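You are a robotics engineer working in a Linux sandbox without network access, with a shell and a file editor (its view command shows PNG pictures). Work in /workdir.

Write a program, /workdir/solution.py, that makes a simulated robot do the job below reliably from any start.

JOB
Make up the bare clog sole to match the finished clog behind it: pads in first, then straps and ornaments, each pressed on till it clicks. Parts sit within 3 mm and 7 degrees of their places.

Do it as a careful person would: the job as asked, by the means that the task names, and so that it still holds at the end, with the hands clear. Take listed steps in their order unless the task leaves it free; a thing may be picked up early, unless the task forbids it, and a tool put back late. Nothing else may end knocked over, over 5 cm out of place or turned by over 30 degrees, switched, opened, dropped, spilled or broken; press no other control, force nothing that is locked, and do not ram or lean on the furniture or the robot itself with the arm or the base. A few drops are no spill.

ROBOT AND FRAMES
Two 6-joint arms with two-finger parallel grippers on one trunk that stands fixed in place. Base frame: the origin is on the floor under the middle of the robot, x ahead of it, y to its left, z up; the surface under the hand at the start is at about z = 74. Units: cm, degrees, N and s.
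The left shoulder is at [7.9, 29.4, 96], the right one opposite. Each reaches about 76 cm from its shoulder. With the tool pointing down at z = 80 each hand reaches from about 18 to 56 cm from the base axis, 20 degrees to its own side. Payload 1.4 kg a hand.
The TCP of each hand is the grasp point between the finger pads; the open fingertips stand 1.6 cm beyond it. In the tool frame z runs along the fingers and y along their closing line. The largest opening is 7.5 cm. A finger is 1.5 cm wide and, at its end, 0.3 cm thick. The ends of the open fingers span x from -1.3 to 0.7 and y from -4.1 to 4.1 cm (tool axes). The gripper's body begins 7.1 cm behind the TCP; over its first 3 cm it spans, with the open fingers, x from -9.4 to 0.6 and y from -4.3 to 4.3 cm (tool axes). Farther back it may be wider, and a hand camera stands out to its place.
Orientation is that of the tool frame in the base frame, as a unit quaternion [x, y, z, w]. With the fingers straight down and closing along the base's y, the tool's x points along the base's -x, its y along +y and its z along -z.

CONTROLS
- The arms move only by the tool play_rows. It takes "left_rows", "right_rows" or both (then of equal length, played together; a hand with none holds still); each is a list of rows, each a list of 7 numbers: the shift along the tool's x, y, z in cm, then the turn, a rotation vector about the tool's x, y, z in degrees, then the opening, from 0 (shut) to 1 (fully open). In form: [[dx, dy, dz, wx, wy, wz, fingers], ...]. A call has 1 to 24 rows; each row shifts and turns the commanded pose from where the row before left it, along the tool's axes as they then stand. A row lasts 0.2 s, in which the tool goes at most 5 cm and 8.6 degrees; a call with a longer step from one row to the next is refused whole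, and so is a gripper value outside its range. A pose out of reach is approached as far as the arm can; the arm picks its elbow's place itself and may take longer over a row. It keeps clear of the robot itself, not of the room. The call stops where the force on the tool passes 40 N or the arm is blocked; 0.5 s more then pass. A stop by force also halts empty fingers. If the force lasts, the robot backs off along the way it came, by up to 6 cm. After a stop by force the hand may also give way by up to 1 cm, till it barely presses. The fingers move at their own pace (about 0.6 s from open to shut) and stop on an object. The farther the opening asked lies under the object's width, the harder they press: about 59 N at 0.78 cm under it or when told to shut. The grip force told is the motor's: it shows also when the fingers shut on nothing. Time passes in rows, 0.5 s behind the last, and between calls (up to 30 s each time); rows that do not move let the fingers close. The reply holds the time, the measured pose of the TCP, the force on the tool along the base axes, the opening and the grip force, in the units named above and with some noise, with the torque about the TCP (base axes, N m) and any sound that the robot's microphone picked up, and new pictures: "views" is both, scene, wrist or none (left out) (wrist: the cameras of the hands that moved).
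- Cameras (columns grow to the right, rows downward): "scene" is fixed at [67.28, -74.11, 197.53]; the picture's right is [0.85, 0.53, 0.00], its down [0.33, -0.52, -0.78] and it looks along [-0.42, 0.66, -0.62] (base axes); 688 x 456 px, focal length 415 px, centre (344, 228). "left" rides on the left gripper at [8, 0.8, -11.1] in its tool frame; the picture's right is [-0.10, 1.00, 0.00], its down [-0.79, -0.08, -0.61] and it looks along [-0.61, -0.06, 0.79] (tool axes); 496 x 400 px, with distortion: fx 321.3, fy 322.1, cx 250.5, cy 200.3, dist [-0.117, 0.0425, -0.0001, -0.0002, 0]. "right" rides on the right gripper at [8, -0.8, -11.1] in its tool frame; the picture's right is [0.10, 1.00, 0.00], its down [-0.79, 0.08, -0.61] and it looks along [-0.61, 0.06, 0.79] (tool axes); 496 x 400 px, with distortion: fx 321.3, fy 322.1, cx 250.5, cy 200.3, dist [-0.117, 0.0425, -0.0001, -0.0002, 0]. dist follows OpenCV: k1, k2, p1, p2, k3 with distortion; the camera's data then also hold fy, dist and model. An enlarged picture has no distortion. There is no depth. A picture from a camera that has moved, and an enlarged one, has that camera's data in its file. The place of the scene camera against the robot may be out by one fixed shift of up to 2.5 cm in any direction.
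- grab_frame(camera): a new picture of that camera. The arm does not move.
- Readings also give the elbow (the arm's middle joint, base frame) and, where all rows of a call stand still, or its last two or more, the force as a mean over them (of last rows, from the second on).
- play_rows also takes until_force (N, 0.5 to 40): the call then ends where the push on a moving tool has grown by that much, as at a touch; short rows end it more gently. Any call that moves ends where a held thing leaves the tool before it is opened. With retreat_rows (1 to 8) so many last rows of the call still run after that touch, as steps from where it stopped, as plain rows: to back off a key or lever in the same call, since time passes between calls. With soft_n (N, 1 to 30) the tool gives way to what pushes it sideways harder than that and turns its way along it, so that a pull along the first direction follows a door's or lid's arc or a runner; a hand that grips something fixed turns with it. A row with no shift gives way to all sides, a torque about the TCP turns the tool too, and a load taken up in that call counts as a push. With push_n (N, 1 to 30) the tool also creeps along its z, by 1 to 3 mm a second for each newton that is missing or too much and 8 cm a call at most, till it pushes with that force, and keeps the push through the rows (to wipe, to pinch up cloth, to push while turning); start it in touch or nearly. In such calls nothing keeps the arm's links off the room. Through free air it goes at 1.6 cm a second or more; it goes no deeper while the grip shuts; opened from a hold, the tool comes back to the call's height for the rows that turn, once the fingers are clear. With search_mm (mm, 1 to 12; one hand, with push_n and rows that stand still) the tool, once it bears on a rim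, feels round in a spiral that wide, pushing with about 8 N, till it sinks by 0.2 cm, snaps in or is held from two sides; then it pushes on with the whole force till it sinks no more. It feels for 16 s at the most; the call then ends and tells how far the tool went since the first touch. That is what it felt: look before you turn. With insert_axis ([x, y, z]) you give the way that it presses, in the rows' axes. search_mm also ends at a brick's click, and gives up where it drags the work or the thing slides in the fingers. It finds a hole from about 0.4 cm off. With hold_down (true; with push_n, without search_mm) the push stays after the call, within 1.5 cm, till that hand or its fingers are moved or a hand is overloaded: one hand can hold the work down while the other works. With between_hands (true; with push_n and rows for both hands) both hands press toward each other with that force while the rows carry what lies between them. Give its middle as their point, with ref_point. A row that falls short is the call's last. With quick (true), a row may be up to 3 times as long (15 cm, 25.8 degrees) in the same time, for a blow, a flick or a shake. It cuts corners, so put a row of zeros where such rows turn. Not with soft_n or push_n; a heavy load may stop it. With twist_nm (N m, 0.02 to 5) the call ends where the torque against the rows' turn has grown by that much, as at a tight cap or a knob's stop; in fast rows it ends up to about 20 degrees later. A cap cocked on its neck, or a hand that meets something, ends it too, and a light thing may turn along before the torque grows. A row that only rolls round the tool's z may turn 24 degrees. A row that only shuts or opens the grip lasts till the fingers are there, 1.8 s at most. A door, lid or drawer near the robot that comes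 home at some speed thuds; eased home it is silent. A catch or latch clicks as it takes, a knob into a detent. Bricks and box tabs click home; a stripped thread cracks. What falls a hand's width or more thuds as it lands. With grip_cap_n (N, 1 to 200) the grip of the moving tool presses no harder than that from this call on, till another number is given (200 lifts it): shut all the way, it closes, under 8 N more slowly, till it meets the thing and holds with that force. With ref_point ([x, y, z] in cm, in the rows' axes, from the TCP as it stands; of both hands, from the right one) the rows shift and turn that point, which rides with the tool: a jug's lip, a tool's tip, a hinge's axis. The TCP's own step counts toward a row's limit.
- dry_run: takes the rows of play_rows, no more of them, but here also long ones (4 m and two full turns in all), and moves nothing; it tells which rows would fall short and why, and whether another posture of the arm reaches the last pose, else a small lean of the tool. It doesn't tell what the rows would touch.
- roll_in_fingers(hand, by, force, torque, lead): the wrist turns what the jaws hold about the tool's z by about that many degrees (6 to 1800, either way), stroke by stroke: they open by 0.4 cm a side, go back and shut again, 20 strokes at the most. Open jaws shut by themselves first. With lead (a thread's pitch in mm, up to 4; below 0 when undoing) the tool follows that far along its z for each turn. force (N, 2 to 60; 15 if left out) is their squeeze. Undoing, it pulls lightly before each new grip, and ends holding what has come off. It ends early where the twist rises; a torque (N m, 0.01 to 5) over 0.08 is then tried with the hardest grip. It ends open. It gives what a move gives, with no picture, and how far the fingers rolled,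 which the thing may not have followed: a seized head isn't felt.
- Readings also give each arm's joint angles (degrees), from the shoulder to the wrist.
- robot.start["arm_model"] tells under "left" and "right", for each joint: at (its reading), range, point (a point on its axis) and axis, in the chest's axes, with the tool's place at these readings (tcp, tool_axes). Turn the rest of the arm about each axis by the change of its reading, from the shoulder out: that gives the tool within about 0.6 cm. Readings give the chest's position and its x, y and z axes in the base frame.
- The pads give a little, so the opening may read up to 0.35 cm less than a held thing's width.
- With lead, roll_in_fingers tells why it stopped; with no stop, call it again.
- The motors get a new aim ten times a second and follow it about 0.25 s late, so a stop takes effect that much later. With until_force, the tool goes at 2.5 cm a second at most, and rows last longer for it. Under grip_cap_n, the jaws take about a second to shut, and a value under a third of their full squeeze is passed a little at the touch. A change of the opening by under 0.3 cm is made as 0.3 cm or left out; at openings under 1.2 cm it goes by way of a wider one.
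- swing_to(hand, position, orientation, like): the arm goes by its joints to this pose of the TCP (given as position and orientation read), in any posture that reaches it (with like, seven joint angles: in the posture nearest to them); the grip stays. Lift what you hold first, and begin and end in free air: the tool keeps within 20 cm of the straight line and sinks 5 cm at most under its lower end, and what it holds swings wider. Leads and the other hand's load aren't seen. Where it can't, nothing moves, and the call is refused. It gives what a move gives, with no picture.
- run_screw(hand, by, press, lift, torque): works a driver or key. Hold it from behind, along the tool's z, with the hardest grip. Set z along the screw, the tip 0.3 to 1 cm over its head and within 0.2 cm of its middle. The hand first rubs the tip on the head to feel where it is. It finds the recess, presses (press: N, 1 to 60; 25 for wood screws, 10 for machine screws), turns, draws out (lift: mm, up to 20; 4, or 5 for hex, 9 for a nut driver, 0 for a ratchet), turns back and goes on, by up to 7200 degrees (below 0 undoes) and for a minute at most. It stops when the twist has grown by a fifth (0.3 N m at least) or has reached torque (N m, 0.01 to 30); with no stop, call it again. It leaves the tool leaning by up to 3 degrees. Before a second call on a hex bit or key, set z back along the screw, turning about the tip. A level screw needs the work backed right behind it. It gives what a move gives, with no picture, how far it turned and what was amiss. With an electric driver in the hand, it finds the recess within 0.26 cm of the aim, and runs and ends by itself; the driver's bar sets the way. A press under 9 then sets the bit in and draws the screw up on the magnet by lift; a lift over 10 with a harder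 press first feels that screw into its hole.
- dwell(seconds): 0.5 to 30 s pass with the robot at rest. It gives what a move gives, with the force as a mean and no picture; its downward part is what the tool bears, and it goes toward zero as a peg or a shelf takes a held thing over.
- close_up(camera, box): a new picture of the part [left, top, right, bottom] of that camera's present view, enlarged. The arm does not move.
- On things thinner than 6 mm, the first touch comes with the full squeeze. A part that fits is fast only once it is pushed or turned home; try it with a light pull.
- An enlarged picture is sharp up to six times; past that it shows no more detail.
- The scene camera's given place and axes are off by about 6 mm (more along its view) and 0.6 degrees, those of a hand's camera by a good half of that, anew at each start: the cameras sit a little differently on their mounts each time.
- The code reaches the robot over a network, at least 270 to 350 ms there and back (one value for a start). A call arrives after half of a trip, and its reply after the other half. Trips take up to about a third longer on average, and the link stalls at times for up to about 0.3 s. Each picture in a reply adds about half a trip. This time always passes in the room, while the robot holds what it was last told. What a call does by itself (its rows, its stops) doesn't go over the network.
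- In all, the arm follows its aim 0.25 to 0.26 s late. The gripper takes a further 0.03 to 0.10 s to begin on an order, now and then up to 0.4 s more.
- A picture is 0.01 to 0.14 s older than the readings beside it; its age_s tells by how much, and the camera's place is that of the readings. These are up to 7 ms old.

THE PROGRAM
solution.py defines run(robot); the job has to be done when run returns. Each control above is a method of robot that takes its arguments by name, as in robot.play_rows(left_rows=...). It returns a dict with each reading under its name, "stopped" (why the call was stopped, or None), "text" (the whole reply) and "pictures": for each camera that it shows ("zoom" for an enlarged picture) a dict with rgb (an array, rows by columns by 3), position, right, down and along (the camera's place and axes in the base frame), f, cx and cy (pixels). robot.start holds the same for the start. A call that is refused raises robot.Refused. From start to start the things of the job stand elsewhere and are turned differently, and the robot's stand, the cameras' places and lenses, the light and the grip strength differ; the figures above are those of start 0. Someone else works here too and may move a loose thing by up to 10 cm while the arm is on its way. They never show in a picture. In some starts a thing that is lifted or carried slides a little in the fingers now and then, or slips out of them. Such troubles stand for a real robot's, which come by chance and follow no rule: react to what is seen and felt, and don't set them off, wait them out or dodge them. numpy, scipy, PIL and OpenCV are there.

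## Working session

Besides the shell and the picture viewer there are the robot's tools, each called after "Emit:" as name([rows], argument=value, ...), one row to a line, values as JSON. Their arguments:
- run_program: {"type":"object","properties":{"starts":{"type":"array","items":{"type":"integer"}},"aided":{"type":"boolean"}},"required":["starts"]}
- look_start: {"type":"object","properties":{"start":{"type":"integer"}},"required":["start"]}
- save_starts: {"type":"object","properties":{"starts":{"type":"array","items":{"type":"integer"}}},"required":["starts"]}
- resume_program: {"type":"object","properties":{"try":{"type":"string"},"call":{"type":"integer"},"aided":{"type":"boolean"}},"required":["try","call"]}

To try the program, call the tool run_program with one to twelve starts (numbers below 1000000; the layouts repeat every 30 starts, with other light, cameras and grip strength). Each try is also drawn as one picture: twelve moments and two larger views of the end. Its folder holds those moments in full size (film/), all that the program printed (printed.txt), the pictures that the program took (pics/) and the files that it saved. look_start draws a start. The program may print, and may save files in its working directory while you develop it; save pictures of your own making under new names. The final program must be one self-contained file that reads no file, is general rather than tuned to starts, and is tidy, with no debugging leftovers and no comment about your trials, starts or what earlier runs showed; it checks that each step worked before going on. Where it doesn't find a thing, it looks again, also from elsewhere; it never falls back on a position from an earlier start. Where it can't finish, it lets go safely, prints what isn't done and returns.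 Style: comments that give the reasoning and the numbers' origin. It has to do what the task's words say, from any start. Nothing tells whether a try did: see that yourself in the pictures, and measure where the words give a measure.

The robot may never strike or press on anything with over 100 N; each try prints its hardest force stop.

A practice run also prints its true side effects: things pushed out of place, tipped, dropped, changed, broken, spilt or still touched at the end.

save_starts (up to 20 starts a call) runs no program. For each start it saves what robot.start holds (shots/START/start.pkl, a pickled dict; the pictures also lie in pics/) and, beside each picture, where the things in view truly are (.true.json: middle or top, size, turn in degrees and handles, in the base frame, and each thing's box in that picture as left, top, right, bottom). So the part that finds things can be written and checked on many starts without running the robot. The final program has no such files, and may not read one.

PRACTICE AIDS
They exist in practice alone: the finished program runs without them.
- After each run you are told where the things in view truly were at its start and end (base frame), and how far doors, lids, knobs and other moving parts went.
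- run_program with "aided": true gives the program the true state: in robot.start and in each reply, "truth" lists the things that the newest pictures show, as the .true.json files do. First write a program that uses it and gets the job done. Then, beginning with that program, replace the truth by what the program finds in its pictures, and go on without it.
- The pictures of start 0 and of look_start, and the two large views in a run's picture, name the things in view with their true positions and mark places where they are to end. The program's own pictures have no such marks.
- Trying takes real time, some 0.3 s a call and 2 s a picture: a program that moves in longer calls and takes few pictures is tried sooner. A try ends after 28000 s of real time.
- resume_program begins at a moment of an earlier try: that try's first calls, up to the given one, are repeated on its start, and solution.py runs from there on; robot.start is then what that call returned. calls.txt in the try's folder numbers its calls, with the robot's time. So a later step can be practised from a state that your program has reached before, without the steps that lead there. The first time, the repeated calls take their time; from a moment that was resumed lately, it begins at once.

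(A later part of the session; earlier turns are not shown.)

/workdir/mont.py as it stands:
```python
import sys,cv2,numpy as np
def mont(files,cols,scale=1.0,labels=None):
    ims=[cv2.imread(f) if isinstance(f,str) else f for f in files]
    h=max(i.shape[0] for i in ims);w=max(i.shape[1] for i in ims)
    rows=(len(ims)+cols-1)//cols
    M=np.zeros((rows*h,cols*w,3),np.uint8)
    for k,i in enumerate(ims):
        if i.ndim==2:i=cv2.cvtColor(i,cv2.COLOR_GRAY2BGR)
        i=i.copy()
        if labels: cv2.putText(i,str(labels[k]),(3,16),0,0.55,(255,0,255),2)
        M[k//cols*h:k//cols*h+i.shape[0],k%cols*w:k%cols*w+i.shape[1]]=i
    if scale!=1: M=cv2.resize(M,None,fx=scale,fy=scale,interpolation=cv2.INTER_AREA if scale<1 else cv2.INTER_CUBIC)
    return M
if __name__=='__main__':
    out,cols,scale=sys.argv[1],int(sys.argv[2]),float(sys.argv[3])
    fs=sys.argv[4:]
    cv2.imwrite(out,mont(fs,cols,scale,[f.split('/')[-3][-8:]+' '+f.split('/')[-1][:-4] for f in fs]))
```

```bash
cd /workdir; cat src/a_base.py src/b_vision.py
```

```text
"""Make up a clog: two pads, three straps, three ornaments, each pressed home on the bare sole.

The fits have 0.5 mm of play while the arms are off by a centimetre, so nothing is placed by
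dead reckoning. Every part and the sole have a small 3-D model that is fitted to the hand camera's
pictures; part and seat are measured in the same picture and the difference is steered to zero.
Units are cm, degrees and newtons. A pose is a 4 x 4 matrix.
"""
import cv2
import numpy as np
from scipy.spatial.transform import Rotation

# ----------------------------------------------------------------------------- geometry


def rot(vector):
    """Rotation matrix of a rotation vector in degrees."""
    return cv2.Rodrigues(np.radians(np.asarray(vector, float)))[0]


def rotvec(matrix):
    return Rotation.from_matrix(matrix[:3, :3]).as_rotvec(degrees=True)


def pose(matrix=None, place=(0, 0, 0)):
    out = np.eye(4)
    if matrix is not None:
        out[:3, :3] = matrix[:3, :3]
    out[:3, 3] = place
    return out


def shift(x=0.0, y=0.0, z=0.0):
    return pose(None, (x, y, z))


def turn(x=0.0, y=0.0, z=0.0):
    return pose(rot((x, y, z)))


def step(six):
    """Pose from a shift and a rotation vector, the order of a row of play_rows."""
    return pose(rot(six[3:]), six[:3])


def unstep(matrix):
    return np.r_[matrix[:3, 3], rotvec(matrix)]


def inv(matrix):
    return pose(matrix[:3, :3].T, -matrix[:3, :3].T @ matrix[:3, 3])


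def apply(matrix, points):
    return np.asarray(points, float) @ matrix[:3, :3].T + matrix[:3, 3]


def unit(vectors):
    return vectors / (np.linalg.norm(vectors, axis=-1, keepdims=True) + 1e-12)


def heading(matrix, axis=0):
    """Direction of one of a pose's axes, seen from above."""
    return np.degrees(np.arctan2(matrix[1, axis], matrix[0, axis]))


def lean(matrix):
    """Angle between a pose's z and the vertical."""
    return np.degrees(np.arccos(np.clip(matrix[2, 2], -1, 1)))


def wrap(angle, period=360.0):
    return (angle + period / 2) % period - period / 2


def nearest_rotation(matrix):
    u, _, v = np.linalg.svd(matrix)
    return u @ v


def along_line(points, gap):
    """Points about `gap` apart on a polyline, with its direction at each."""
    points = np.asarray(points, float)
    pieces = np.diff(points, axis=0)
    ends = np.r_[0, np.cumsum(np.linalg.norm(pieces, axis=1))]
    count = max(1, round(ends[-1] / gap))
    at = (np.arange(count) + 0.5) * ends[-1] / count
    i = np.searchsorted(ends, at) - 1
    return points[i] + pieces[i] * ((at - ends[i]) / np.diff(ends)[i])[:, None], unit(pieces[i])


def ellipse(a, b, count=48):
    angle = np.linspace(0, 2 * np.pi, count, endpoint=False)
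    return np.c_[a * np.cos(angle), b * np.sin(angle)]


# ----------------------------------------------------------------------------- pictures


class View:
    """One picture with its lens. Points are given in the camera's frame (right, down, along)."""

    def __init__(self, picture):
        self.rgb = cv2.GaussianBlur(picture["rgb"].astype(np.float32), (0, 0), 0.6)
        self.focal = np.array([picture["f"], picture.get("fy", picture["f"])])
        self.centre = np.array([picture["cx"], picture["cy"]])
        self.k1, self.k2 = picture["dist"][:2] if "dist" in picture else (0.0, 0.0)
        self.size = np.array(self.rgb.shape[1::-1])
        self.dots = None

    def project(self, points):
        flat = points[..., :2] / np.maximum(points[..., 2:], 1.0)
        r2 = np.minimum((flat ** 2).sum(-1, keepdims=True), 1.5)   # the lens model ends at the corners
        return self.centre + self.focal * flat * (1 + self.k1 * r2 + self.k2 * r2 ** 2)

    def rays(self, pixels):
        seen = flat = (np.asarray(pixels, float) - self.centre) / self.focal
        for _ in range(6):
            r2 = (flat ** 2).sum(-1, keepdims=True)
            flat = seen / (1 + self.k1 * r2 + self.k2 * r2 ** 2)
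        return np.concatenate([flat, np.ones_like(flat[..., :1])], -1)

    def holds(self, pixels, margin=4):
        return ((pixels > margin) & (pixels < self.size - 1 - margin)).all(-1)

    def blank(self):
        return np.zeros(self.rgb.shape[:2], np.uint8)

    def bright_dots(self):
        """Centres of the small pale specks in the picture: the straps' stitches."""
        if self.dots is None:
            pale = self.rgb.min(2)
            speck = cv2.morphologyEx(pale, cv2.MORPH_TOPHAT, np.ones((13, 13)))
            half = cv2.dilate(speck, np.ones((7, 7))) / 2
            _, labels, stats, _ = cv2.connectedComponentsWithStats(((speck > half) & (half > 8)).astype(np.uint8))
            weight = (speck - half + 1).ravel()
            sums = [np.bincount(labels.ravel(), weight * k)[1:]
                    for k in (*np.indices(pale.shape).reshape(2, -1)[::-1], 1)]
            sized = (stats[1:, 4] >= 3) & (stats[1:, 4] < 300)
            self.dots = (np.c_[sums[0], sums[1]] / sums[2][:, None])[sized]
        return self.dots


def sample(image, pixels):
    """Bilinear samples of an image at an array of pixels of any shape."""
    if pixels.size == 0:
        return np.zeros(pixels.shape[:-1] + image.shape[2:], image.dtype)
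    grid = pixels.astype(np.float32).reshape(-1, pixels.shape[-2], 2)
    out = cv2.remap(image, grid, None, cv2.INTER_LINEAR, borderMode=cv2.BORDER_REPLICATE)
    return out.reshape(pixels.shape[:-1] + image.shape[2:])


def likeness(colour, rgb):
    """How much pixels look like a material, 0 to 1.

    The tests use differences over the sum of the channels, which shade and exposure leave alone;
    each limit lies about midway between the material and the mat or wood that it is seen against.
    """
    r, g, b = np.moveaxis(rgb, -1, 0)
    total = r + g + b + 30
    warm, sunny = (r - g) / total, (g - b) / total
    if colour == "mat":
        margin = np.minimum(-warm - 0.035, sunny + 0.035)
    elif colour == "wood":
        margin = np.minimum(np.minimum(warm - 0.015, sunny - 0.02), (total - 230) / 1500)
    elif colour == "pad":
        margin = np.minimum(warm - 0.09, warm - sunny - 0.04)
    elif colour == "red":
        margin = np.minimum(warm - 0.16, warm - sunny - 0.15)
    elif colour == "blue":
        margin = np.minimum(-sunny - 0.07, -warm - sunny - 0.13)
    elif colour == "yellow":
        margin = np.minimum(sunny - 0.08, warm + 0.01)
    elif colour == "white":
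        margin = np.minimum((np.minimum(r, b) - 165) / 600, 0.06 - np.abs(warm + sunny))
    return 1 / (1 + np.exp(np.clip(-50 * margin, -30, 30)))


def find_edges(view, pixels, normals, reach, colour, plain=False):
    """Where, along each outward normal, the material ends: offsets in pixels, and which were found.

    A plain edge is one where the material only has to get darker (a rim of the wooden sole).
    Colour picks the edge; its place is the peak of the plain gradient, which has no bias.
    """
    offsets = np.arange(-reach - 3, reach + 3.01, 0.5)
    line = pixels[:, None] + normals[:, None] * offsets[None, :, None]
    sideways = normals[:, None, ::-1] * (1, -1)
    strip = sum(sample(view.rgb, line + k * sideways) for k in (-1, 0, 1)) / 3
    alike, fall = likeness(colour, strip), strip[:, 4:-8] - strip[:, 8:-4]
    if plain:
        slope, trust = fall.sum(2) / 1.7, alike[:, :-12]
    else:
        slope, trust = np.linalg.norm(fall, axis=2), np.clip(alike[:, :-12] - alike[:, 12:], 0, 1)
    offsets, i = offsets[6:-6], np.arange(len(pixels))
    best = np.sqrt(np.maximum(slope, 0)) * trust * np.exp(-0.5 * (offsets / reach) ** 2)
    k = np.clip(best.argmax(1), 1, len(offsets) - 2)
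    trusted = trust[i, k] > 0.3
    for _ in range(3):
        k = np.clip(k + np.sign(slope[i, k + 1] - slope[i, k - 1]).astype(int)
                    * (np.maximum(slope[i, k + 1], slope[i, k - 1]) > slope[i, k]), 1, len(offsets) - 2)
    before, peak, after = slope[i, k - 1], slope[i, k], slope[i, k + 1]
    fraction = np.clip(0.5 * (before - after) / np.minimum(before - 2 * peak + after, -1e-6), -1, 1)
    return offsets[k] + 0.5 * fraction, trusted & (peak > 6) & (peak >= before) & (peak >= after)


class Solid:
    """A closed surface through a stack of rings, for outlines and for what it hides."""

    def __init__(self, rings):
        rings = np.asarray(rings, float)
        caps = np.repeat(rings.mean(1, keepdims=True), rings.shape[1], 1)
        rings = np.concatenate([caps[:1], rings, caps[-1:]])
        self.points = rings.reshape(-1, 3)
        here = np.arange(len(self.points)).reshape(rings.shape[:2])
        beside = np.roll(here, -1, 1)
        self.faces = np.stack([here[:-1], beside[:-1], beside[1:], here[1:]], -1).reshape(-1, 4)
        corners = self.points[self.faces]
        self.middles = corners.mean(1)
        normals = np.cross(corners[:, 2] - corners[:, 0], corners[:, 3] - corners[:, 1])
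        self.normals = unit(normals) * np.sign((normals * self.middles).sum())
        face = here[:-1]
        # Each edge: its two points, then the two faces that meet in it.
        self.edges = np.concatenate([
            np.stack([here[1:-1], beside[1:-1], face[:-1], face[1:]], -1).reshape(-1, 4),
            np.stack([here[1:-2], here[2:-1], face[1:-1], np.roll(face, 1, 1)[1:-1]], -1).reshape(-1, 4)])

    @classmethod
    def prism(cls, outline, levels):
        """An outline drawn up through (height, scale) levels."""
        return cls([np.c_[outline * scale, np.full(len(outline), z)] for z, scale in levels])

    def facing(self, seen_at):
        return ((self.middles - inv(seen_at)[:3, 3]) * self.normals).sum(1) < 0

    def paint(self, view, seen_at, mask):
        pixels = np.round(view.project(apply(seen_at, self.points)) * 16).astype(np.int32)
        for corners in pixels[self.faces[self.facing(seen_at)]]:
            cv2.fillConvexPoly(mask, corners, 1, cv2.LINE_8, 4)
        return mask

    def outline(self, view, seen_at):
        """Points on the outline every 5 pixels: on the solid, in the picture, and their outward normals."""
        facing = self.facing(seen_at)
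        edges = self.edges[facing[self.edges[:, 2]] != facing[self.edges[:, 3]]]
        pixels = view.project(apply(seen_at, self.points))
        pieces = pixels[edges[:, 1]] - pixels[edges[:, 0]]
        ends = np.r_[0, np.cumsum(np.linalg.norm(pieces, axis=1))]
        at = np.arange(1, ends[-1], np.clip(ends[-1] / 60, 1, 5))
        i = np.searchsorted(ends, at) - 1
        share = ((at - ends[i]) / np.diff(ends)[i])[:, None]
        edges = edges[i]
        points = self.points[edges[:, 0]] * (1 - share) + self.points[edges[:, 1]] * share
        pixels = view.project(apply(seen_at, points))
        bulge = points + 0.01 * (self.normals[edges[:, 2]] + self.normals[edges[:, 3]])
        normals = unit(pieces[i])[:, ::-1] * (1, -1)
        normals *= np.sign(((view.project(apply(seen_at, bulge)) - pixels) * normals).sum(1))[:, None]
        return points, pixels, normals


class Cues:
    """What a picture says about a model: points on it, each seen so far off along a direction."""

    def __init__(self, view, hidden, reach):
        self.view, self.hidden, self.reach = view, hidden, reach
        self.rows, self.wanted = [], 0

    def in_sight(self, pixels):
        return self.view.holds(pixels) & (sample(self.hidden, pixels) == 0)

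    def edges(self, points, pixels, normals, colour, plain=False, noise=1.0):
        keep = self.in_sight(pixels)
        if keep.any():
            points, pixels, normals = points[keep], pixels[keep], normals[keep]
            offsets, found = find_edges(self.view, pixels, normals, self.reach, colour, plain)
            self.add(points[found], (pixels + normals * offsets[:, None])[found], normals[found], noise)
            self.wanted += len(points)

    def outline(self, solid, seen_at, colour, noise=1.0):
        points, pixels, normals = solid.outline(self.view, seen_at)
        outer = sample(solid.paint(self.view, seen_at, self.view.blank()), pixels + 2.5 * normals) == 0
        self.edges(points[outer], pixels[outer], normals[outer], colour, noise=noise)

    def rim(self, points, outward, seen_at, colour, plain=True, noise=1.0):
        """An edge of a level face; `outward` lies in the face and points away from its material."""
        pixels = self.view.project(apply(seen_at, points))
        ahead = self.view.project(apply(seen_at, points + 0.01 * np.cross(outward, (0, 0, 1)))) - pixels
        normals = unit(ahead)[:, ::-1] * (1, -1)
        beyond = self.view.project(apply(seen_at, points + 0.01 * outward)) - pixels
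        self.edges(points, pixels, normals * np.sign((normals * beyond).sum(1))[:, None], colour, plain, noise)

    def dots(self, points):
        """Stitches, as (points, pixels): each takes the nearest speck, and fixes both image axes."""
        points, pixels = points
        specks = self.view.bright_dots()
        keep = self.in_sight(pixels)
        if len(specks) and keep.any():
            gaps = np.linalg.norm(pixels[keep, None] - specks, axis=2)
            near = gaps.min(1) < self.reach
            for axis in np.eye(2):
                self.add(points[keep][near], specks[gaps.argmin(1)[near]], np.tile(axis, (near.sum(), 1)), 0.35)
            self.wanted += 2 * keep.sum()

    def add(self, points, pixels, normals, noise):
        self.rows.append(np.c_[points, pixels, normals, np.full(len(points), noise)])


class Fit:
    """A model's pose in the camera's frame, refined on a picture from a guess.

    `spread` says how far the guess may be off, as a step in the model's axes; it keeps whatever the
    picture can't tell near the guess. `score` is the share of the visible features that were found
    where the result puts them, and `count` their number.
    """

    def __init__(self, model, view, guess, spread, reaches, hidden=None, start=None):
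        self.pose = guess if start is None else start
        self.score, self.count = 0.0, 0
        hidden = view.blank() if hidden is None else hidden
        stiffness = 1 / np.asarray(spread, float) ** 2
        for reach in reaches:
            cues = Cues(view, hidden, reach)
            model.look_for(cues, self.pose)
            rows = np.concatenate(cues.rows + [np.zeros((0, 8))])
            if len(rows) < 10:
                self.score, self.count = 0.0, 0
                return
            points, pixels, normals, noise = rows[:, :3], rows[:, 3:5], rows[:, 5:7], rows[:, 7]
            for _ in range(4):
                seen = apply(self.pose, points)
                miss = ((view.project(seen) - pixels) * normals).sum(1)
                pull = normals * view.focal / seen[:, 2:]
                pull = np.c_[pull, -(pull * seen[:, :2]).sum(1) / seen[:, 2]] @ self.pose[:3, :3]
                slopes = np.c_[pull, np.radians(np.cross(points, pull))]
                # Cauchy weights drop false edges; a wide search makes all of them less certain.
                scale = max(0.6, reach / 4)
                weight = 1 / (1 + (miss / scale) ** 2) / (noise * scale * 2) ** 2
                self.information = slopes.T * weight @ slopes + np.diag(stiffness)
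                drift = unstep(inv(guess) @ self.pose)
                change = np.linalg.solve(self.information, slopes.T @ (weight * miss) + stiffness * drift)
                self.pose = self.pose @ step(-change)
            self.count = int((np.abs(miss) < 1.3).sum())
            self.score = self.count / cues.wanted
```

```bash
cd /workdir; cat src/c_models.py lib.py kin.py devlib.py
```

```text
# ----------------------------------------------------------------------------- the clog
# All sizes were measured by fitting these same models to close-ups taken from several sides.

BENCH_Z = 74.0
SOLE_HEIGHT = 3.4
# The sole's frame lies in its flat top, x towards the toe.
SOLE_OUTLINE = np.array([
    (12.68, 0.26), (12.58, 1.45), (12.27, 2.17), (11.71, 2.75), (10.44, 3.56), (9.06, 4.15), (7.7, 4.47),
    (4.93, 4.84), (3.64, 4.68), (1.89, 4.31), (-1.39, 3.42), (-3.0, 3.03), (-5.34, 3.04), (-6.94, 2.97),
    (-8.53, 2.83), (-10.45, 2.31), (-11.28, 1.94), (-12.01, 1.41), (-12.33, 0.79), (-12.43, -0.1),
    (-12.34, -0.99), (-11.96, -1.68), (-11.33, -2.16), (-9.78, -2.83), (-8.74, -3.16), (-7.46, -3.36),
    (-6.17, -3.49), (-2.97, -3.65), (-0.24, -4.23), (1.63, -4.57), (3.31, -4.81), (5.0, -4.9),
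    (7.54, -4.34), (8.97, -3.91), (10.58, -3.1), (11.79, -2.21), (12.24, -1.68), (12.58, -0.97)])
PLAY = 0.05          # between a part and the wall of its slot or recess


def level_rim(outline, z, gap, hole=False):
    """Points along a closed anticlockwise outline, and at each the direction away from the material."""
    points, ahead = along_line(np.vstack([outline, outline[:1]]), gap)
    outward = ahead[:, ::-1] * ((-1, 1) if hole else (1, -1))
    return np.c_[points, np.full(len(points), z)], np.c_[outward, np.zeros(len(points))]


class Part:
    """A loose part. Its frame lies in the middle of its underside, z up."""

    def __init__(self, name, colour, solid, seat, symmetry):
        self.name, self.colour, self.solid = name, colour, solid
        self.seat = seat              # its place in the sole's frame
        self.symmetry = symmetry      # the turn about z after which it looks the same (0: any)
        self.height = solid.points[:, 2].max()
        self.pose = None              # where it was last seen, in the base frame
        self.seated = False

    def paint(self, view, seen_at, mask):
        return self.solid.paint(view, seen_at, mask)

    def look_for(self, cues, seen_at):
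        cues.outline(self.solid, seen_at, self.colour)


class Pad(Part):
    def __init__(self, name, length, width, x, y):
        self.edge = ellipse(length / 2, width / 2)
        self.width, self.length = width, length
        self.depth = 0.6
        super().__init__(name, "pad", Solid.prism(self.edge, [(0, 1), (0.8, 1)]), shift(x, y, -self.depth), 180)

    def holes(self):
        return [self.edge + PLAY * unit(self.edge) + self.seat[:2, 3]]


class Strap(Part):
    """A rigid arch, 2 wide (x) and 0.4 thick: two straight legs under half a superellipse."""

    def __init__(self, colour, half_span, leg, rise, x, y):
        self.half_span, self.leg, self.rise = half_span, leg, rise
        self.width, self.depth = 2.0, 1.2
        middle, outward = self.arch(np.linspace(0, 180, 25))
        middle = np.vstack([(half_span, 0), (half_span, 0.12), middle, (-half_span, 0.12), (-half_span, 0)])
        outward = np.vstack([(1, 0), (1, 0), outward, (-1, 0), (-1, 0)])
        section = np.array([(1, .155), (.955, .2), (-.955, .2), (-1, .155),
                            (-1, -.155), (-.955, -.2), (.955, -.2), (1, -.155)])
        taper = np.r_[0.5, np.ones(len(middle) - 2), 0.5]      # the feet are chamfered
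        rings = [np.c_[section[:, 0], m + k * section[:, 1:] * o] for m, o, k in zip(middle, outward, taper)]
        super().__init__(colour + " strap", colour, Solid(rings), shift(x, y, -self.depth), 180)
        self.stud = Solid.prism(ellipse(0.3, 0.3, 16), [(self.height, 1), (self.height + 0.55, 1)])
        # Two rows of 25 stitches, 0.75 to either side and evenly spread over the arch's angle.
        middle, outward = self.arch(90 + 7.2 * np.arange(-12, 13))
        self.stitches = np.vstack([np.c_[np.full(25, side), middle + 0.22 * outward] for side in (-0.752, 0.752)])
        self.stitch_normals = np.tile(np.c_[np.zeros(25), outward], (2, 1))

    def arch(self, angles):
        """Points (y, z) on the arch's middle line, and its outward normals."""
        circle = np.c_[np.cos(np.radians(angles)), np.sin(np.radians(angles))]
        power, radii = 2.2, (self.half_span, self.rise)
        curve = np.sign(circle) * np.abs(circle) ** (2 / power)
        return curve * radii + (0, self.leg), unit(np.sign(curve) * np.abs(curve) ** (power - 1) / radii)

    def holes(self):
        corners = np.array([(1, 1), (-1, 1), (-1, -1), (1, -1)]) * (1 + PLAY, 0.2 + PLAY)
        return [corners + self.seat[:2, 3] + (0, side * self.half_span) for side in (-1, 1)]

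    def paint(self, view, seen_at, mask):
        return self.stud.paint(view, seen_at, super().paint(view, seen_at, mask))

    def look_for(self, cues, seen_at):
        super().look_for(cues, seen_at)
        seen = apply(seen_at, self.stitches)
        # Stitches count once the outline has settled, if they face the camera and show as separate specks.
        if cues.reach <= 4 and cues.view.focal[0] / seen_at[2, 3] > 22:
            facing = (unit(seen) * (self.stitch_normals @ seen_at[:3, :3].T)).sum(1) < -0.3
            cues.dots((self.stitches[facing], cues.view.project(seen[facing])))


class Ornament(Part):
    """A button 0.8 high with a low dome on top and a socket for a strap's stud below."""

    def __init__(self, name, colour, edge, symmetry):
        self.edge, self.depth = edge, 0.5
        self.width = np.ptp(edge[:, 1])
        super().__init__(name, colour, Solid.prism(edge, [(0, 1), (0.8, 1)]), None, symmetry)
        self.top = level_rim(edge, 0.8, 0.08)
        self.strap = None

    def look_for(self, cues, seen_at):
        cues.rim(*self.top, seen_at, self.colour)


def make_parts():
    """The pads, the straps from the lowest to the highest, and the ornaments."""
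    angle = np.linspace(0, 2 * np.pi, 72, endpoint=False)
    petals = ellipse(1, 1, 72) * (1.02 + 0.33 * np.abs(np.cos(3 * angle)))[:, None]
    pads = [Pad("long pad", 6.2, 4.0, 5.343, 0.087), Pad("round pad", 5.0, 4.2, -7.885, -0.212)]
    straps = [Strap("yellow", 2.983, 1.53, 2.14, 8.746, 0.16), Strap("red", 3.995, 1.57, 3.175, 4.944, 0.0),
              Strap("blue", 3.365, 1.68, 4.25, 1.144, -0.22)]
    ornaments = [Ornament("brass ornament", "yellow", ellipse(0.8, 0.8, 32), 0) for _ in range(2)]
    return pads, straps, ornaments + [Ornament("flower ornament", "white", petals, 60)]


class Sole:
    """The sole with whatever is already seated on it."""

    def __init__(self, parts):
        self.parts = parts
        self.pose = None
        self.outline = level_rim(SOLE_OUTLINE, 0, 0.4)
        self.rims = {part: [np.concatenate(k) for k in zip(*(level_rim(h, 0, 0.25, True) for h in part.holes()))]
                     for part in parts if not isinstance(part, Ornament)}

    def look_for(self, cues, seen_at):
        others = cues.hidden
        covered = cues.view.blank()
        for part in self.parts:
            if part.seated and not isinstance(part, Pad):
                part.paint(cues.view, seen_at @ part.seat, covered)
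        cues.hidden = others | cv2.dilate(covered, np.ones((7, 7)))
        cues.rim(*self.outline, seen_at, "wood", noise=1.5)
        for part, rim in self.rims.items():
            if not part.seated:
                cues.rim(*rim, seen_at, "wood")
        cues.hidden = others

    def stencil(self, cell):
        """The sole from above, `cell` cm to a pixel: where it is bright wood, and the area that counts."""
        half = round(15 / cell)
        wood = np.zeros((2 * half + 1, 2 * half + 1), np.uint8)
        cv2.fillPoly(wood, [np.round(SOLE_OUTLINE / cell + half).astype(np.int32)], 1)
        area = cv2.dilate(wood, cv2.getStructuringElement(cv2.MORPH_ELLIPSE, (round(4 / cell) | 1,) * 2))
        return wood, area


def bird_view(view, camera, z, corner, size, cell):
    """Pixels of a grid on the level plane at height z (x along columns, y along rows), and which are seen."""
    x, y = np.meshgrid(corner[0] + cell * np.arange(size[0]), corner[1] + cell * np.arange(size[1]))
    seen = apply(inv(camera), np.stack([x, y, np.full_like(x, z)], -1))
    pixels = view.project(seen)
    return pixels, view.holds(pixels, 1) & (np.linalg.norm(seen[..., :2], axis=-1) < 1.2 * seen[..., 2])


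def search_sole(sole, view, camera, hidden):
    """Find the sole anywhere in a picture: match its shape from above, then fit the best matches."""
    cell, corner = 0.5, np.array([0.0, -45.0])
    pixels, seen = bird_view(view, camera, BENCH_Z + SOLE_HEIGHT, corner, (200, 230), cell)
    seen = (seen & (sample(hidden, pixels) == 0)).astype(np.float32)
    colours = sample(view.rgb, pixels)
    wood = likeness("wood", colours) * seen
    inner, area = sole.stencil(cell)
    half, matches = len(inner) // 2, []
    for yaw in range(0, 360, 6):
        spin = cv2.getRotationMatrix2D((half, half), -yaw, 1)
        inside, ring = (cv2.warpAffine(m.astype(np.float32), spin, m.shape) for m in (inner, area - inner))
        # Wood inside counts for it; anything else inside, and wood in the ring around, against it.
        match = (cv2.matchTemplate(2 * wood - seen, inside, cv2.TM_CCORR)
                 - 1.5 * cv2.matchTemplate(wood, ring, cv2.TM_CCORR))
        for _ in range(2):
            _, value, _, spot = cv2.minMaxLoc(match)
            matches.append((value, yaw, corner + cell * (np.array(spot) + half)))
            cv2.circle(match, spot, 16, -1e9, -1)
    best, tried = None, []
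    for _, yaw, spot in sorted(matches, key=lambda m: -m[0]):
        if any(abs(wrap(yaw - a)) < 15 and np.linalg.norm(spot - b) < 4 for a, b in tried):
            continue
        tried.append((yaw, spot))
        guess = inv(camera) @ shift(*spot, BENCH_Z + SOLE_HEIGHT) @ turn(z=yaw)
        fit = Fit(sole, view, guess, (3, 3, 1.5, 3, 3, 10), (12, 8, 6, 4, 3, 2), hidden)
        if best is None or fit.count * fit.score > best.count * best.score:
            best = fit
        if best.score > 0.75 and best.count > 120 or len(tried) == 8:
            break
    return best


import glob as _g
for _f in sorted(_g.glob('/workdir/src/*.py')): exec(compile(open(_f).read(),_f,'exec'),globals())
import pickle,json,time,sys
from mont import mont
np.set_printoptions(suppress=True,linewidth=200,precision=3)
def load(run): return pickle.load(open(f'/workdir/runs/{run}/log.pkl','rb'))
def camT(p): return pose(nearest_rotation(np.array([p['right'],p['down'],p['along']]).T),p['position'])
def bgr(i): return np.ascontiguousarray(np.clip(i[...,::-1],0,255).astype(np.uint8))
def overlay(view,model,M,hidden=None,im=None,reach=2):
    im=bgr(view.rgb) if im is None else im; c=Cues(view,view.blank() if hidden is None else hidden,reach); model.look_for(c,M)
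    if c.rows:
        R=np.concatenate(c.rows); u=view.project(apply(M,R[:,:3])); miss=abs(((u-R[:,3:5])*R[:,5:7]).sum(1))
        for q,m in zip(u,miss): cv2.circle(im,(int(q[0]*16),int(q[1]*16)),14,(0,255,0) if m<1.3 else (255,0,255),-1,cv2.LINE_AA,4)
    return im
import numpy as np
from scipy.spatial.transform import Rotation as Rot
DOWN=np.diag([-1.,1,-1])
def rot(v):
    v=np.asarray(v,float); a=np.linalg.norm(v)
    if a<1e-12: return np.eye(3)
    x,y,z=v/a; K=np.array([[0,-z,y],[z,0,-x],[-y,x,0]]); a=np.radians(a)
    return np.eye(3)+np.sin(a)*K+(1-np.cos(a))*K@K
def rvec(R): return Rot.from_matrix(R).as_rotvec(degrees=True)
def Rx(a): return rot([a,0,0])
def Ry(a): return rot([0,a,0])
def Rz(a): return rot([0,0,a])
def T(R=None,p=None):
    M=np.eye(4)
    if R is not None: M[:3,:3]=R
    if p is not None: M[:3,3]=p
    return M
def inv(M): return T(M[:3,:3].T,-M[:3,:3].T@M[:3,3])
J=[0,1,3,4,5,6]
class Kin:
    def __init__(s,start,h):
        m=start['arm_model'][h]; c=np.array(start['chest position'],float)
        s.q0=np.array(m['at'])[J]; s.rng=np.array(m['range'])[J]
        s.pt=np.array(m['point'])[J]+c; s.ax=np.array(m['axis'])[J]; s.ax/=np.linalg.norm(s.ax,axis=1)[:,None]
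        U,_,V=np.linalg.svd(np.array(m['tool_axes']).T)
        s.T0=T(U@V,np.array(m['tcp'])+c)
    def fk(s,q,full=False):
        M=np.eye(4);P=[];A=[]
        for i in range(6):
            P.append(M[:3,:3]@s.pt[i]+M[:3,3]);A.append(M[:3,:3]@s.ax[i])
            R=rot(s.ax[i]*(q[i]-s.q0[i])); M=M@T(R,s.pt[i]-R@s.pt[i])
        M=M@s.T0
        if not full: return M
        P=np.array(P);A=np.array(A)
        Jm=np.vstack([np.cross(A,M[:3,3]-P).T*np.pi/180,A.T])
        return M,Jm,P,A
    def ik(s,M,q,clip=False,n=40):
        q=np.array(q,float); W=np.array([1,1,1,.3,.3,.3])
        for _ in range(n):
            F,Jm,_,_=s.fk(q,True)
            e=np.r_[M[:3,3]-F[:3,3],rvec(M[:3,:3]@F[:3,:3].T)]*W
            if np.linalg.norm(e)<1e-4: break
            A=Jm*W[:,None]
            d=np.linalg.solve(A.T@A+1e-5*np.eye(6),A.T@e)
            q+=d*min(1,20/np.abs(d).max())
            if clip: q=np.clip(q,s.rng[:,0],s.rng[:,1])
        return q,np.linalg.norm(e)
import pickle,time
class Dev:
    def __init__(s,robot):
        s.robot=robot; s.r=robot.start; s.log=[]
        s.kin={h:Kin(robot.start,h) for h in('left','right')}
        s.cmd={h:s.pose(h) for h in s.kin}; s.f={h:1.0 for h in s.kin}
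        s.truth={}
        for t in robot.start.get('truth',[]): s.truth.setdefault(t['name'],t)
    def pose(s,h): return T(Rot.from_quat(s.r[h+'_orientation']).as_matrix(),s.r[h+'_position'])
    def q(s,h): return np.array(s.r[h+'_joint angles'])[J]
    def go(s,h,M,f=None,step=3,tail=0,quiet=False,**kw):
        if f is not None: s.f[h]=f
        M0=s.cmd[h]; rv=rvec(M0[:3,:3].T@M[:3,:3]); d=M[:3,3]-M0[:3,3]
        n=int(max(1,np.ceil(np.linalg.norm(d)/step),np.ceil(np.linalg.norm(rv)/6)))
        rows=[];Rc=M0[:3,:3]
        for i in range(n):
            rows.append([float(x) for x in list(Rc.T@d/n)+list(rv/n)+[s.f[h]]]); Rc=Rc@rot(rv/n)
        rows+=[[0,0,0,0,0,0,s.f[h]]]*tail
        while rows:
            s.r=s.robot.play_rows(**{h+'_rows':rows[:24]},**kw); rows=rows[24:]
        s.cmd[h]=M; P=s.pose(h)
        qc,e=s.kin[h].ik(M,s.q(h),True); qm,_=s.kin[h].ik(P,s.q(h))
        s.log.append(dict(kind='go',h=h,cmd=M,qc=qc,qm=qm,r=s.r))
        if not quiet: print('go',h[0],np.round(M[:3,3],2),'err',np.round(P[:3,3]-M[:3,3],2),np.round(rvec(P[:3,:3]@M[:3,:3].T),1),'dq',np.round(qm-qc,2),'F',s.r[h+'_wrist_force'],s.r['stopped'] or '', 'UNREACH %.1f'%e if e>.05 else '')
    def snap(s,h,tag=''):
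        r=s.robot.grab_frame(camera=h); s.log.append(dict(kind='pic',h=h,tag=tag,pic=r['pictures'][h],r=s.r,truth=r.get('truth'))); return r['pictures'][h]
    def zoom(s,h,box,tag=''):
        r=s.robot.close_up(camera=h,box=[int(b) for b in box]); s.log.append(dict(kind='zoom',h=h,tag=tag,pic=r['pictures']['zoom'],r=s.r,truth=r.get('truth'))); return r['pictures']['zoom']
    def save(s):
        pickle.dump(dict(start={k:v for k,v in s.robot.start.items() if k!='pictures'},log=s.log),open('log.pkl','wb'))
np.set_printoptions(suppress=True,linewidth=200)
def goq(s,h,q,f=None,quiet=True,**kw):
    if f is not None: s.f[h]=f
    k=s.kin[h]; q0,_=k.ik(s.cmd[h],s.q(h)); M=k.fk(q)
    n=1
    while True:
        Ms=[s.cmd[h]]+[k.fk(q0+(q-q0)*(i+1)/n) for i in range(n)]
        D=[inv(a)@b for a,b in zip(Ms,Ms[1:])]
        if max(np.linalg.norm(x[:3,3]) for x in D)<3.5 and max(np.linalg.norm(rvec(x[:3,:3])) for x in D)<8: break
        n+=1
    rows=[[float(v) for v in [*x[:3,3],*rvec(x[:3,:3]),s.f[h]]] for x in D]
    while rows:
        s.r=s.robot.play_rows(**{h+'_rows':rows[:24]},**kw); rows=rows[24:]
    s.cmd[h]=M; qm,_=k.ik(s.pose(h),s.q(h))
    s.log.append(dict(kind='go',h=h,cmd=M,qc=q,qm=qm,q0=q0,r=s.r))
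    if np.abs(qm-q).max()>2.5 or not quiet: print('goq',h,np.round(q,1),'dq',np.round(qm-q,2),s.r['stopped'],[l for l in s.r['text'].split('\n') if 'short' in l])
Dev.goq=goq
def solve(s,h,M,margin=5):
    k=s.kin[h]; az=np.degrees(np.arctan2(M[1,3]-k.pt[0][1],M[0,3]-k.pt[0][0]))
    q,e=k.ik(M,[az*k.ax[0][2],40,80,55,90,0],True)
    if e>.01 or np.min(np.r_[q-k.rng[:,0],k.rng[:,1]-q])<margin or q[2]<18: return None
    return q
Dev.solve=solve
def proj(pic,P):
    d=np.asarray(P,float)-pic['position']; x=d@pic['right']/(d@pic['along']); y=d@pic['down']/(d@pic['along'])
    r2=x*x+y*y; k=1+pic['dist'][0]*r2+pic['dist'][1]*r2*r2
    return np.array([pic['cx']+pic['f']*x*k,pic['cy']+pic['f']*y*k])
def box(c,w):
    h=w*400/496; x=np.clip(c[0]-w/2,0,496-w); y=np.clip(c[1]-h/2,0,400-h); return [x,y,x+w,y+h]
```

```bash
cd /workdir; cat t10.py; cat exp.py; cat tab.py; python3 tab.py | head -80
```

```text
from lib import *
from kin import Kin,J
from scipy.optimize import least_squares
D=pickle.load(open('cal.pkl','rb'))
def torques(k,q):
    M,Jm,P,A=k.fk(q,True); g=np.array([0,0,-9.81])
    ms=[(1.2,(P[1]+P[2])/2,2),(.4,P[2],2),(.85,(P[2]+P[3])/2,3),(.46,(P[3]+P[4])/2,4),(.35,(P[4]+P[5])/2,5),(.8,apply(M,[-4.3,0,-10]),6)]
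    return np.array([sum(m*A[j]@np.cross((c-P[j])/100,g) for m,c,n in ms if n>j) for j in range(6)])
for run,(start,rows) in D.items():
    K={h:Kin(start,h) for h in('left','right')}
    for r in rows:
        k=K[r['h']]; r['q']=r['go']['qm']; r['tau']=torques(k,r['q']); r['dir']=np.sign(r['go']['qc']-r['go']['q0'])
    mount={h:np.mean([inv(K[h].fk(r['q']))@r['C'] for r in rows if r['h']==h],0) for h in K}
    for h in K: mount[h][:3,:3]=nearest_rotation(mount[h][:3,:3])
    print(run, [unstep(m) for m in mount.values()])
    for name,sig in(('offs',[3,0,0,0,0]),('offs+flex',[3,.3,0,0,0]),('+dirlash',[3,.3,.5,0,0]),('+gravlash',[3,.3,0,.5,0]),('offs+gravlash',[3,0,0,.5,0]),('all',[3,.3,.5,.5,0]),('all+gain',[3,.3,.5,.5,.02])):
        S=np.r_[np.repeat(sig,6),[.3]*3,[.4]*3]
        def res(x,pr=False):
            So=shift(*x[:2],77.4)@turn(z=x[2]); o=[];raw=[]
            for r in rows:
                z=(x[3:39] if r['h']=='left' else x[39:])*S
                q=r['q']+z[:6]+z[6:12]*r['tau']+z[12:18]*r['dir']+z[18:24]*np.tanh(r['tau']/.05)+z[24:30]*(r['q']-[0,40,70,60,90,0])
                C=K[r['h']].fk(q)@mount[r['h']]@step(z[30:]); e=unstep(inv(r['M'])@inv(C)@So); raw.append(e); o.append(e/[.05,.05,.05,.2,.2,.1])
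            if pr: return np.array(raw)
            return np.r_[np.concatenate(o),x[3:]]
        W=np.mean([unstep(r['W']) for r in rows],0)
        s=least_squares(res,np.r_[W[0],W[1],W[5],np.zeros(72)],max_nfev=8)
        print('  ',name,np.sqrt((res(s.x,True)**2).mean(0)),s.x[:3])
        if name in('all',):
            for z in(s.x[3:39]*S,s.x[39:]*S): print(np.round(z.reshape(6,6)[[0,1,2,3,5]],2))
def run(robot):
    d=Dev(robot)
    park={'left':T(DOWN,[26,42,98]),'right':T(DOWN,[26,-40,98])}
    d.goq('right',d.solve('right',park['right']))
    f=np.array([57.8,5.5,86])
    for yaw,tilt,up in((-20,10,12),(-30,25,13),(-50,15,12)):
        R=Rz(yaw)@Ry(-tilt)@DOWN; M=T(R,f+[0,-4,0]-R@np.array([8-(11.1+up)*0.42,0,up])); q=d.solve('left',M); print(M[:3,3],q)
        if q is not None:
            d.goq('left',q); p=d.snap('left','model'); d.zoom('left',box(proj(p,f+[0,-4,-1]),200),'model')
    c=np.array([36,10,92.])
    d.goq('left',d.solve('left',T(DOWN,c)),f=.4)
    for ly,dist in((0,16),(80,16),(80,26),(0,26),(-60,26)):
        d.goq('left',d.solve('left',T(Rz(ly)@DOWN,c)))
        R=Rz(70)@Ry(-58)@DOWN; tgt=c+[0,0,0 if dist<20 else 6]
        M=T(R,tgt-R@np.array([8-(11.1+dist)*0.47,0,dist])); q=d.solve('right',M,3); print(M[:3,3],q)
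        if q is not None:
            d.goq('right',q); p=d.snap('right','hand'); d.zoom('right',box(proj(p,tgt),100 if dist<20 else 260),'hand')
    d.save()
import json,pickle,glob,numpy as np
for s in range(30):
    d=pickle.load(open(f'shots/{s}/start.pkl','rb'))
    T={}
    for c in('scene','left','right'):
        for t in json.load(open(f'shots/{s}/pics/000_{c}.true.json'))['things']:
            T[(t['name'],tuple(t['centre']))]=t
    p=d['pictures']['scene']
    print('==',s,'L',d['left_position'],'R',d['right_position'],'cam',p['position'],p['f'],p['rgb'].shape,d['pictures']['left']['rgb'].shape,d['pictures']['left']['f'],d['chest position'])
    for k in sorted(T):
        t=T[k]
        if 'clog' in t['name'] or 'ornam' in t['name'] or 'riser' in t['name']:
            print('   ',t['name'],t['centre'],t['size'],t['yaw'],t['tilt'])
== 0 L [34.75, 19.01, 96.84] R [30.32, -13.71, 99.87] cam [ 67.28 -74.11 197.53] 415.2 (456, 688, 3) (400, 496, 3) 321.3 [-0.01, -0.01, 96.0]
    bare clog sole [45.8, 13.5, 75.7] [25.0, 9.5, 3.4] -10.0 0
    blue clog strap [41.3, 27.6, 77.4] [2.0, 7.1, 6.7] -69.0 0
    brass ornament [39.5, -7.8, 74.4] [1.6, 1.6, 0.9] -108.0 0
    brass ornament [43.0, 3.9, 74.4] [1.6, 1.6, 0.9] -127.0 0
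    finished clog [72.8, 15.5, 82.8] [25.0, 9.5, 9.6] -90.0 0
    flower ornament [37.0, 2.9, 74.4] [2.7, 2.7, 0.9] -54.0 0
    long clog pad [46.4, -9.4, 74.4] [6.2, 4.0, 0.8] -95.0 0
    pattern riser [72.8, 15.5, 76.0] [28.0, 12.5, 4.0] -90.0 0
    red clog strap [44.7, 34.5, 76.8] [2.0, 8.4, 5.5] -86.0 0
    round clog pad [58.7, -0.8, 74.4] [5.0, 4.2, 0.8] -137.0 0
    yellow clog strap [55.4, 28.0, 76.2] [2.0, 6.4, 4.4] -60.0 0
== 1 L [30.38, 25.07, 96.84] R [27.34, -1.9, 99.3] cam [ 65.85 133.54 201.31] 341.7 (456, 688, 3) (400, 496, 3) 321.3 [-0.01, 0.01, 95.99]
    bare clog sole [47.3, 17.7, 75.7] [25.0, 9.5, 3.4] 84.0 0
    blue clog strap [37.7, 37.7, 77.4] [2.0, 7.1, 6.7] -121.0 0
    brass ornament [30.7, 18.0, 74.4] [1.6, 1.6, 0.9] -82.0 0
    brass ornament [36.1, 0.5, 74.4] [1.6, 1.6, 0.9] -118.0 0
    finished clog [67.8, 15.5, 82.8] [25.0, 9.5, 9.6] -90.0 0
    flower ornament [41.3, 1.1, 74.4] [2.7, 2.7, 0.9] 4.0 0
    long clog pad [30.4, 4.1, 74.4] [6.2, 4.0, 0.8] -77.0 0
    pattern riser [67.8, 15.5, 76.0] [28.0, 12.5, 4.0] -90.0 0
    red clog strap [49.7, 43.5, 76.8] [2.0, 8.4, 5.5] -51.0 0
    round clog pad [37.1, 7.6, 74.4] [5.0, 4.2, 0.8] -87.0 0
    yellow clog strap [58.3, 35.0, 76.2] [2.0, 6.4, 4.4] -113.0 0
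== 2 L [33.4, 21.25, 96.73] R [26.54, -8.02, 102.66] cam [ 29.96 -63.69 164.76] 359.1 (456, 688, 3) (400, 496, 3) 321.3 [-0.0, -0.02, 96.01]
    bare clog sole [51.8, 14.2, 75.7] [25.0, 9.5, 3.4] -95.0 0
    blue clog strap [35.2, 36.0, 77.4] [2.0, 7.1, 6.7] -82.0 0
    brass ornament [29.7, -11.1, 74.4] [1.6, 1.6, 0.9] -75.0 0
    brass ornament [41.0, 15.6, 74.4] [1.6, 1.6, 0.9] -118.0 0
    finished clog [67.8, 15.5, 82.8] [25.0, 9.5, 9.6] -90.0 0
    flower ornament [39.2, 5.7, 74.4] [2.7, 2.7, 0.9] -68.0 0
    long clog pad [40.2, -3.3, 74.4] [6.2, 4.0, 0.8] 89.0 0
    pattern riser [67.8, 15.5, 76.0] [28.0, 12.5, 4.0] -90.0 0
    red clog strap [44.4, 43.6, 75.0] [2.0, 8.4, 5.5] 112.0 90
    round clog pad [46.9, -5.7, 74.4] [5.0, 4.2, 0.8] -81.0 0
    yellow clog strap [54.7, 33.4, 75.0] [2.0, 6.4, 4.4] -125.0 90
== 3 L [24.18, 48.83, 100.22] R [31.91, -9.44, 96.73] cam [ 68.33 -17.47 196.6 ] 270.7 (456, 688, 3) (400, 496, 3) 321.3 [0.0, -0.0, 96.0]
    bare clog sole [49.9, 17.8, 75.7] [25.0, 9.5, 3.4] -83.0 0
    blue clog strap [35.2, 25.7, 77.4] [2.0, 7.1, 6.7] -87.0 0
    brass ornament [34.2, 9.1, 74.4] [1.6, 1.6, 0.9] -104.0 0
    brass ornament [47.9, -8.9, 74.4] [1.6, 1.6, 0.9] -80.0 0
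    flower ornament [35.0, -0.1, 74.4] [2.7, 2.7, 0.9] -67.0 0
    long clog pad [45.8, 0.1, 74.4] [6.2, 4.0, 0.8] -92.0 0
    red clog strap [52.9, 44.4, 76.8] [2.0, 8.4, 5.5] -85.0 0
    round clog pad [56.8, -7.8, 74.4] [5.0, 4.2, 0.8] -98.0 0
    yellow clog strap [54.4, 34.9, 76.2] [2.0, 6.4, 4.4] -85.0 0
== 4 L [32.32, 22.82, 96.79] R [26.68, -7.59, 101.49] cam [ 46.68 -38.71 199.2 ] 283.6 (456, 688, 3) (400, 496, 3) 321.3 [-0.0, -0.0, 96.01]
    bare clog sole [55.9, 17.5, 75.7] [25.0, 9.5, 3.4] -85.0 0
    blue clog strap [40.5, 36.7, 75.0] [2.0, 7.1, 6.7] -135.0 90
    brass ornament [43.0, -11.4, 74.4] [1.6, 1.6, 0.9] -119.0 0
    brass ornament [45.2, 9.5, 74.4] [1.6, 1.6, 0.9] -122.0 0
    finished clog [72.8, 15.5, 82.8] [25.0, 9.5, 9.6] -90.0 0
    flower ornament [38.9, 3.0, 74.4] [2.7, 2.7, 0.9] -125.0 0
    long clog pad [46.3, -1.5, 74.4] [6.2, 4.0, 0.8] -55.0 0
    red clog strap [48.4, 44.8, 76.8] [2.0, 8.4, 5.5] -84.0 0
    round clog pad [57.9, -6.0, 74.4] [5.0, 4.2, 0.8] -111.0 0
    yellow clog strap [56.1, 36.3, 76.2] [2.0, 6.4, 4.4] -72.0 0
== 5 L [32.06, 9.04, 96.89] R [36.02, -22.67, 96.71] cam [ 18.48 161.63 216.84] 367.1 (456, 688, 3) (400, 496, 3) 321.3 [0.0, -0.01, 96.0]
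    bare clog sole [33.5, 7.1, 75.7] [25.0, 9.5, 3.4] -100.0 0
    blue clog strap [22.3, 26.5, 77.4] [2.0, 7.1, 6.7] -80.0 0
    finished clog [57.8, 5.5, 82.8] [25.0, 9.5, 9.6] -90.0 0
    long clog pad [30.1, -15.8, 74.4] [6.2, 4.0, 0.8] -89.0 0
    pattern riser [57.8, 5.5, 76.0] [28.0, 12.5, 4.0] -90.0 0
    red clog strap [41.5, 33.9, 76.8] [2.0, 8.4, 5.5] -86.0 0
    round clog pad [39.4, -16.9, 74.4] [5.0, 4.2, 0.8] -47.0 0
    yellow clog strap [38.6, 27.3, 75.0] [2.0, 6.4, 4.4] 106.0 90
== 6 L [30.46, 13.55, 96.82] R [25.76, -46.77, 101.21] cam [ 58.45 122.14 215.4 ] 357.8 (456, 688, 3) (400, 496, 3) 321.3 [0.02, 0.01, 96.01]
    bare clog sole [49.4, 8.7, 75.7] [25.0, 9.5, 3.4] -104.0 0
    blue clog strap [31.3, 23.8, 77.4] [2.0, 7.1, 6.7] -103.0 0
    brass ornament [31.9, 2.2, 74.4] [1.6, 1.6, 0.9] 171.0 0
    brass ornament [41.2, -16.0, 74.4] [1.6, 1.6, 0.9] -71.0 0
    finished clog [67.8, 10.5, 82.8] [25.0, 9.5, 9.6] -90.0 0
    flower ornament [37.8, 1.3, 74.4] [2.7, 2.7, 0.9] 82.0 0
    long clog pad [41.4, -9.7, 74.4] [6.2, 4.0, 0.8] -78.0 0
    pattern riser [67.8, 10.5, 76.0] [28.0, 12.5, 4.0] -90.0 0
    red clog strap [39.5, 37.3, 75.0] [2.0, 8.4, 5.5] 43.0 90
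    round clog pad [55.0, -9.9, 74.4] [5.0, 4.2, 0.8] -94.0 0
    yellow clog strap [40.3, 28.9, 76.2] [2.0, 6.4, 4.4] -99.0 0
== 7 L [32.06, 9.32, 96.85] R [29.16, -16.31, 102.55] cam [ 90.9  -34.87 154.42] 319.1 (456, 688, 3) (400, 496, 3) 321.3 [0.01, -0.01, 96.0]
    bare clog sole [57.9, 6.9, 75.7] [25.0, 9.5, 3.4] -112.0 0Traceback (most recent call last):
  File "/workdir/tab.py", line 13, in <module>
    print('   ',t['name'],t['centre'],t['size'],t['yaw'],t['tilt'])
    ~~~~~^^^^^^^^^^^^^^^^^^^^^^^^^^^^^^^^^^^^^^^^^^^^^^^^^^^^^^^^^^
BrokenPipeError: [Errno 32] Broken pipe
```

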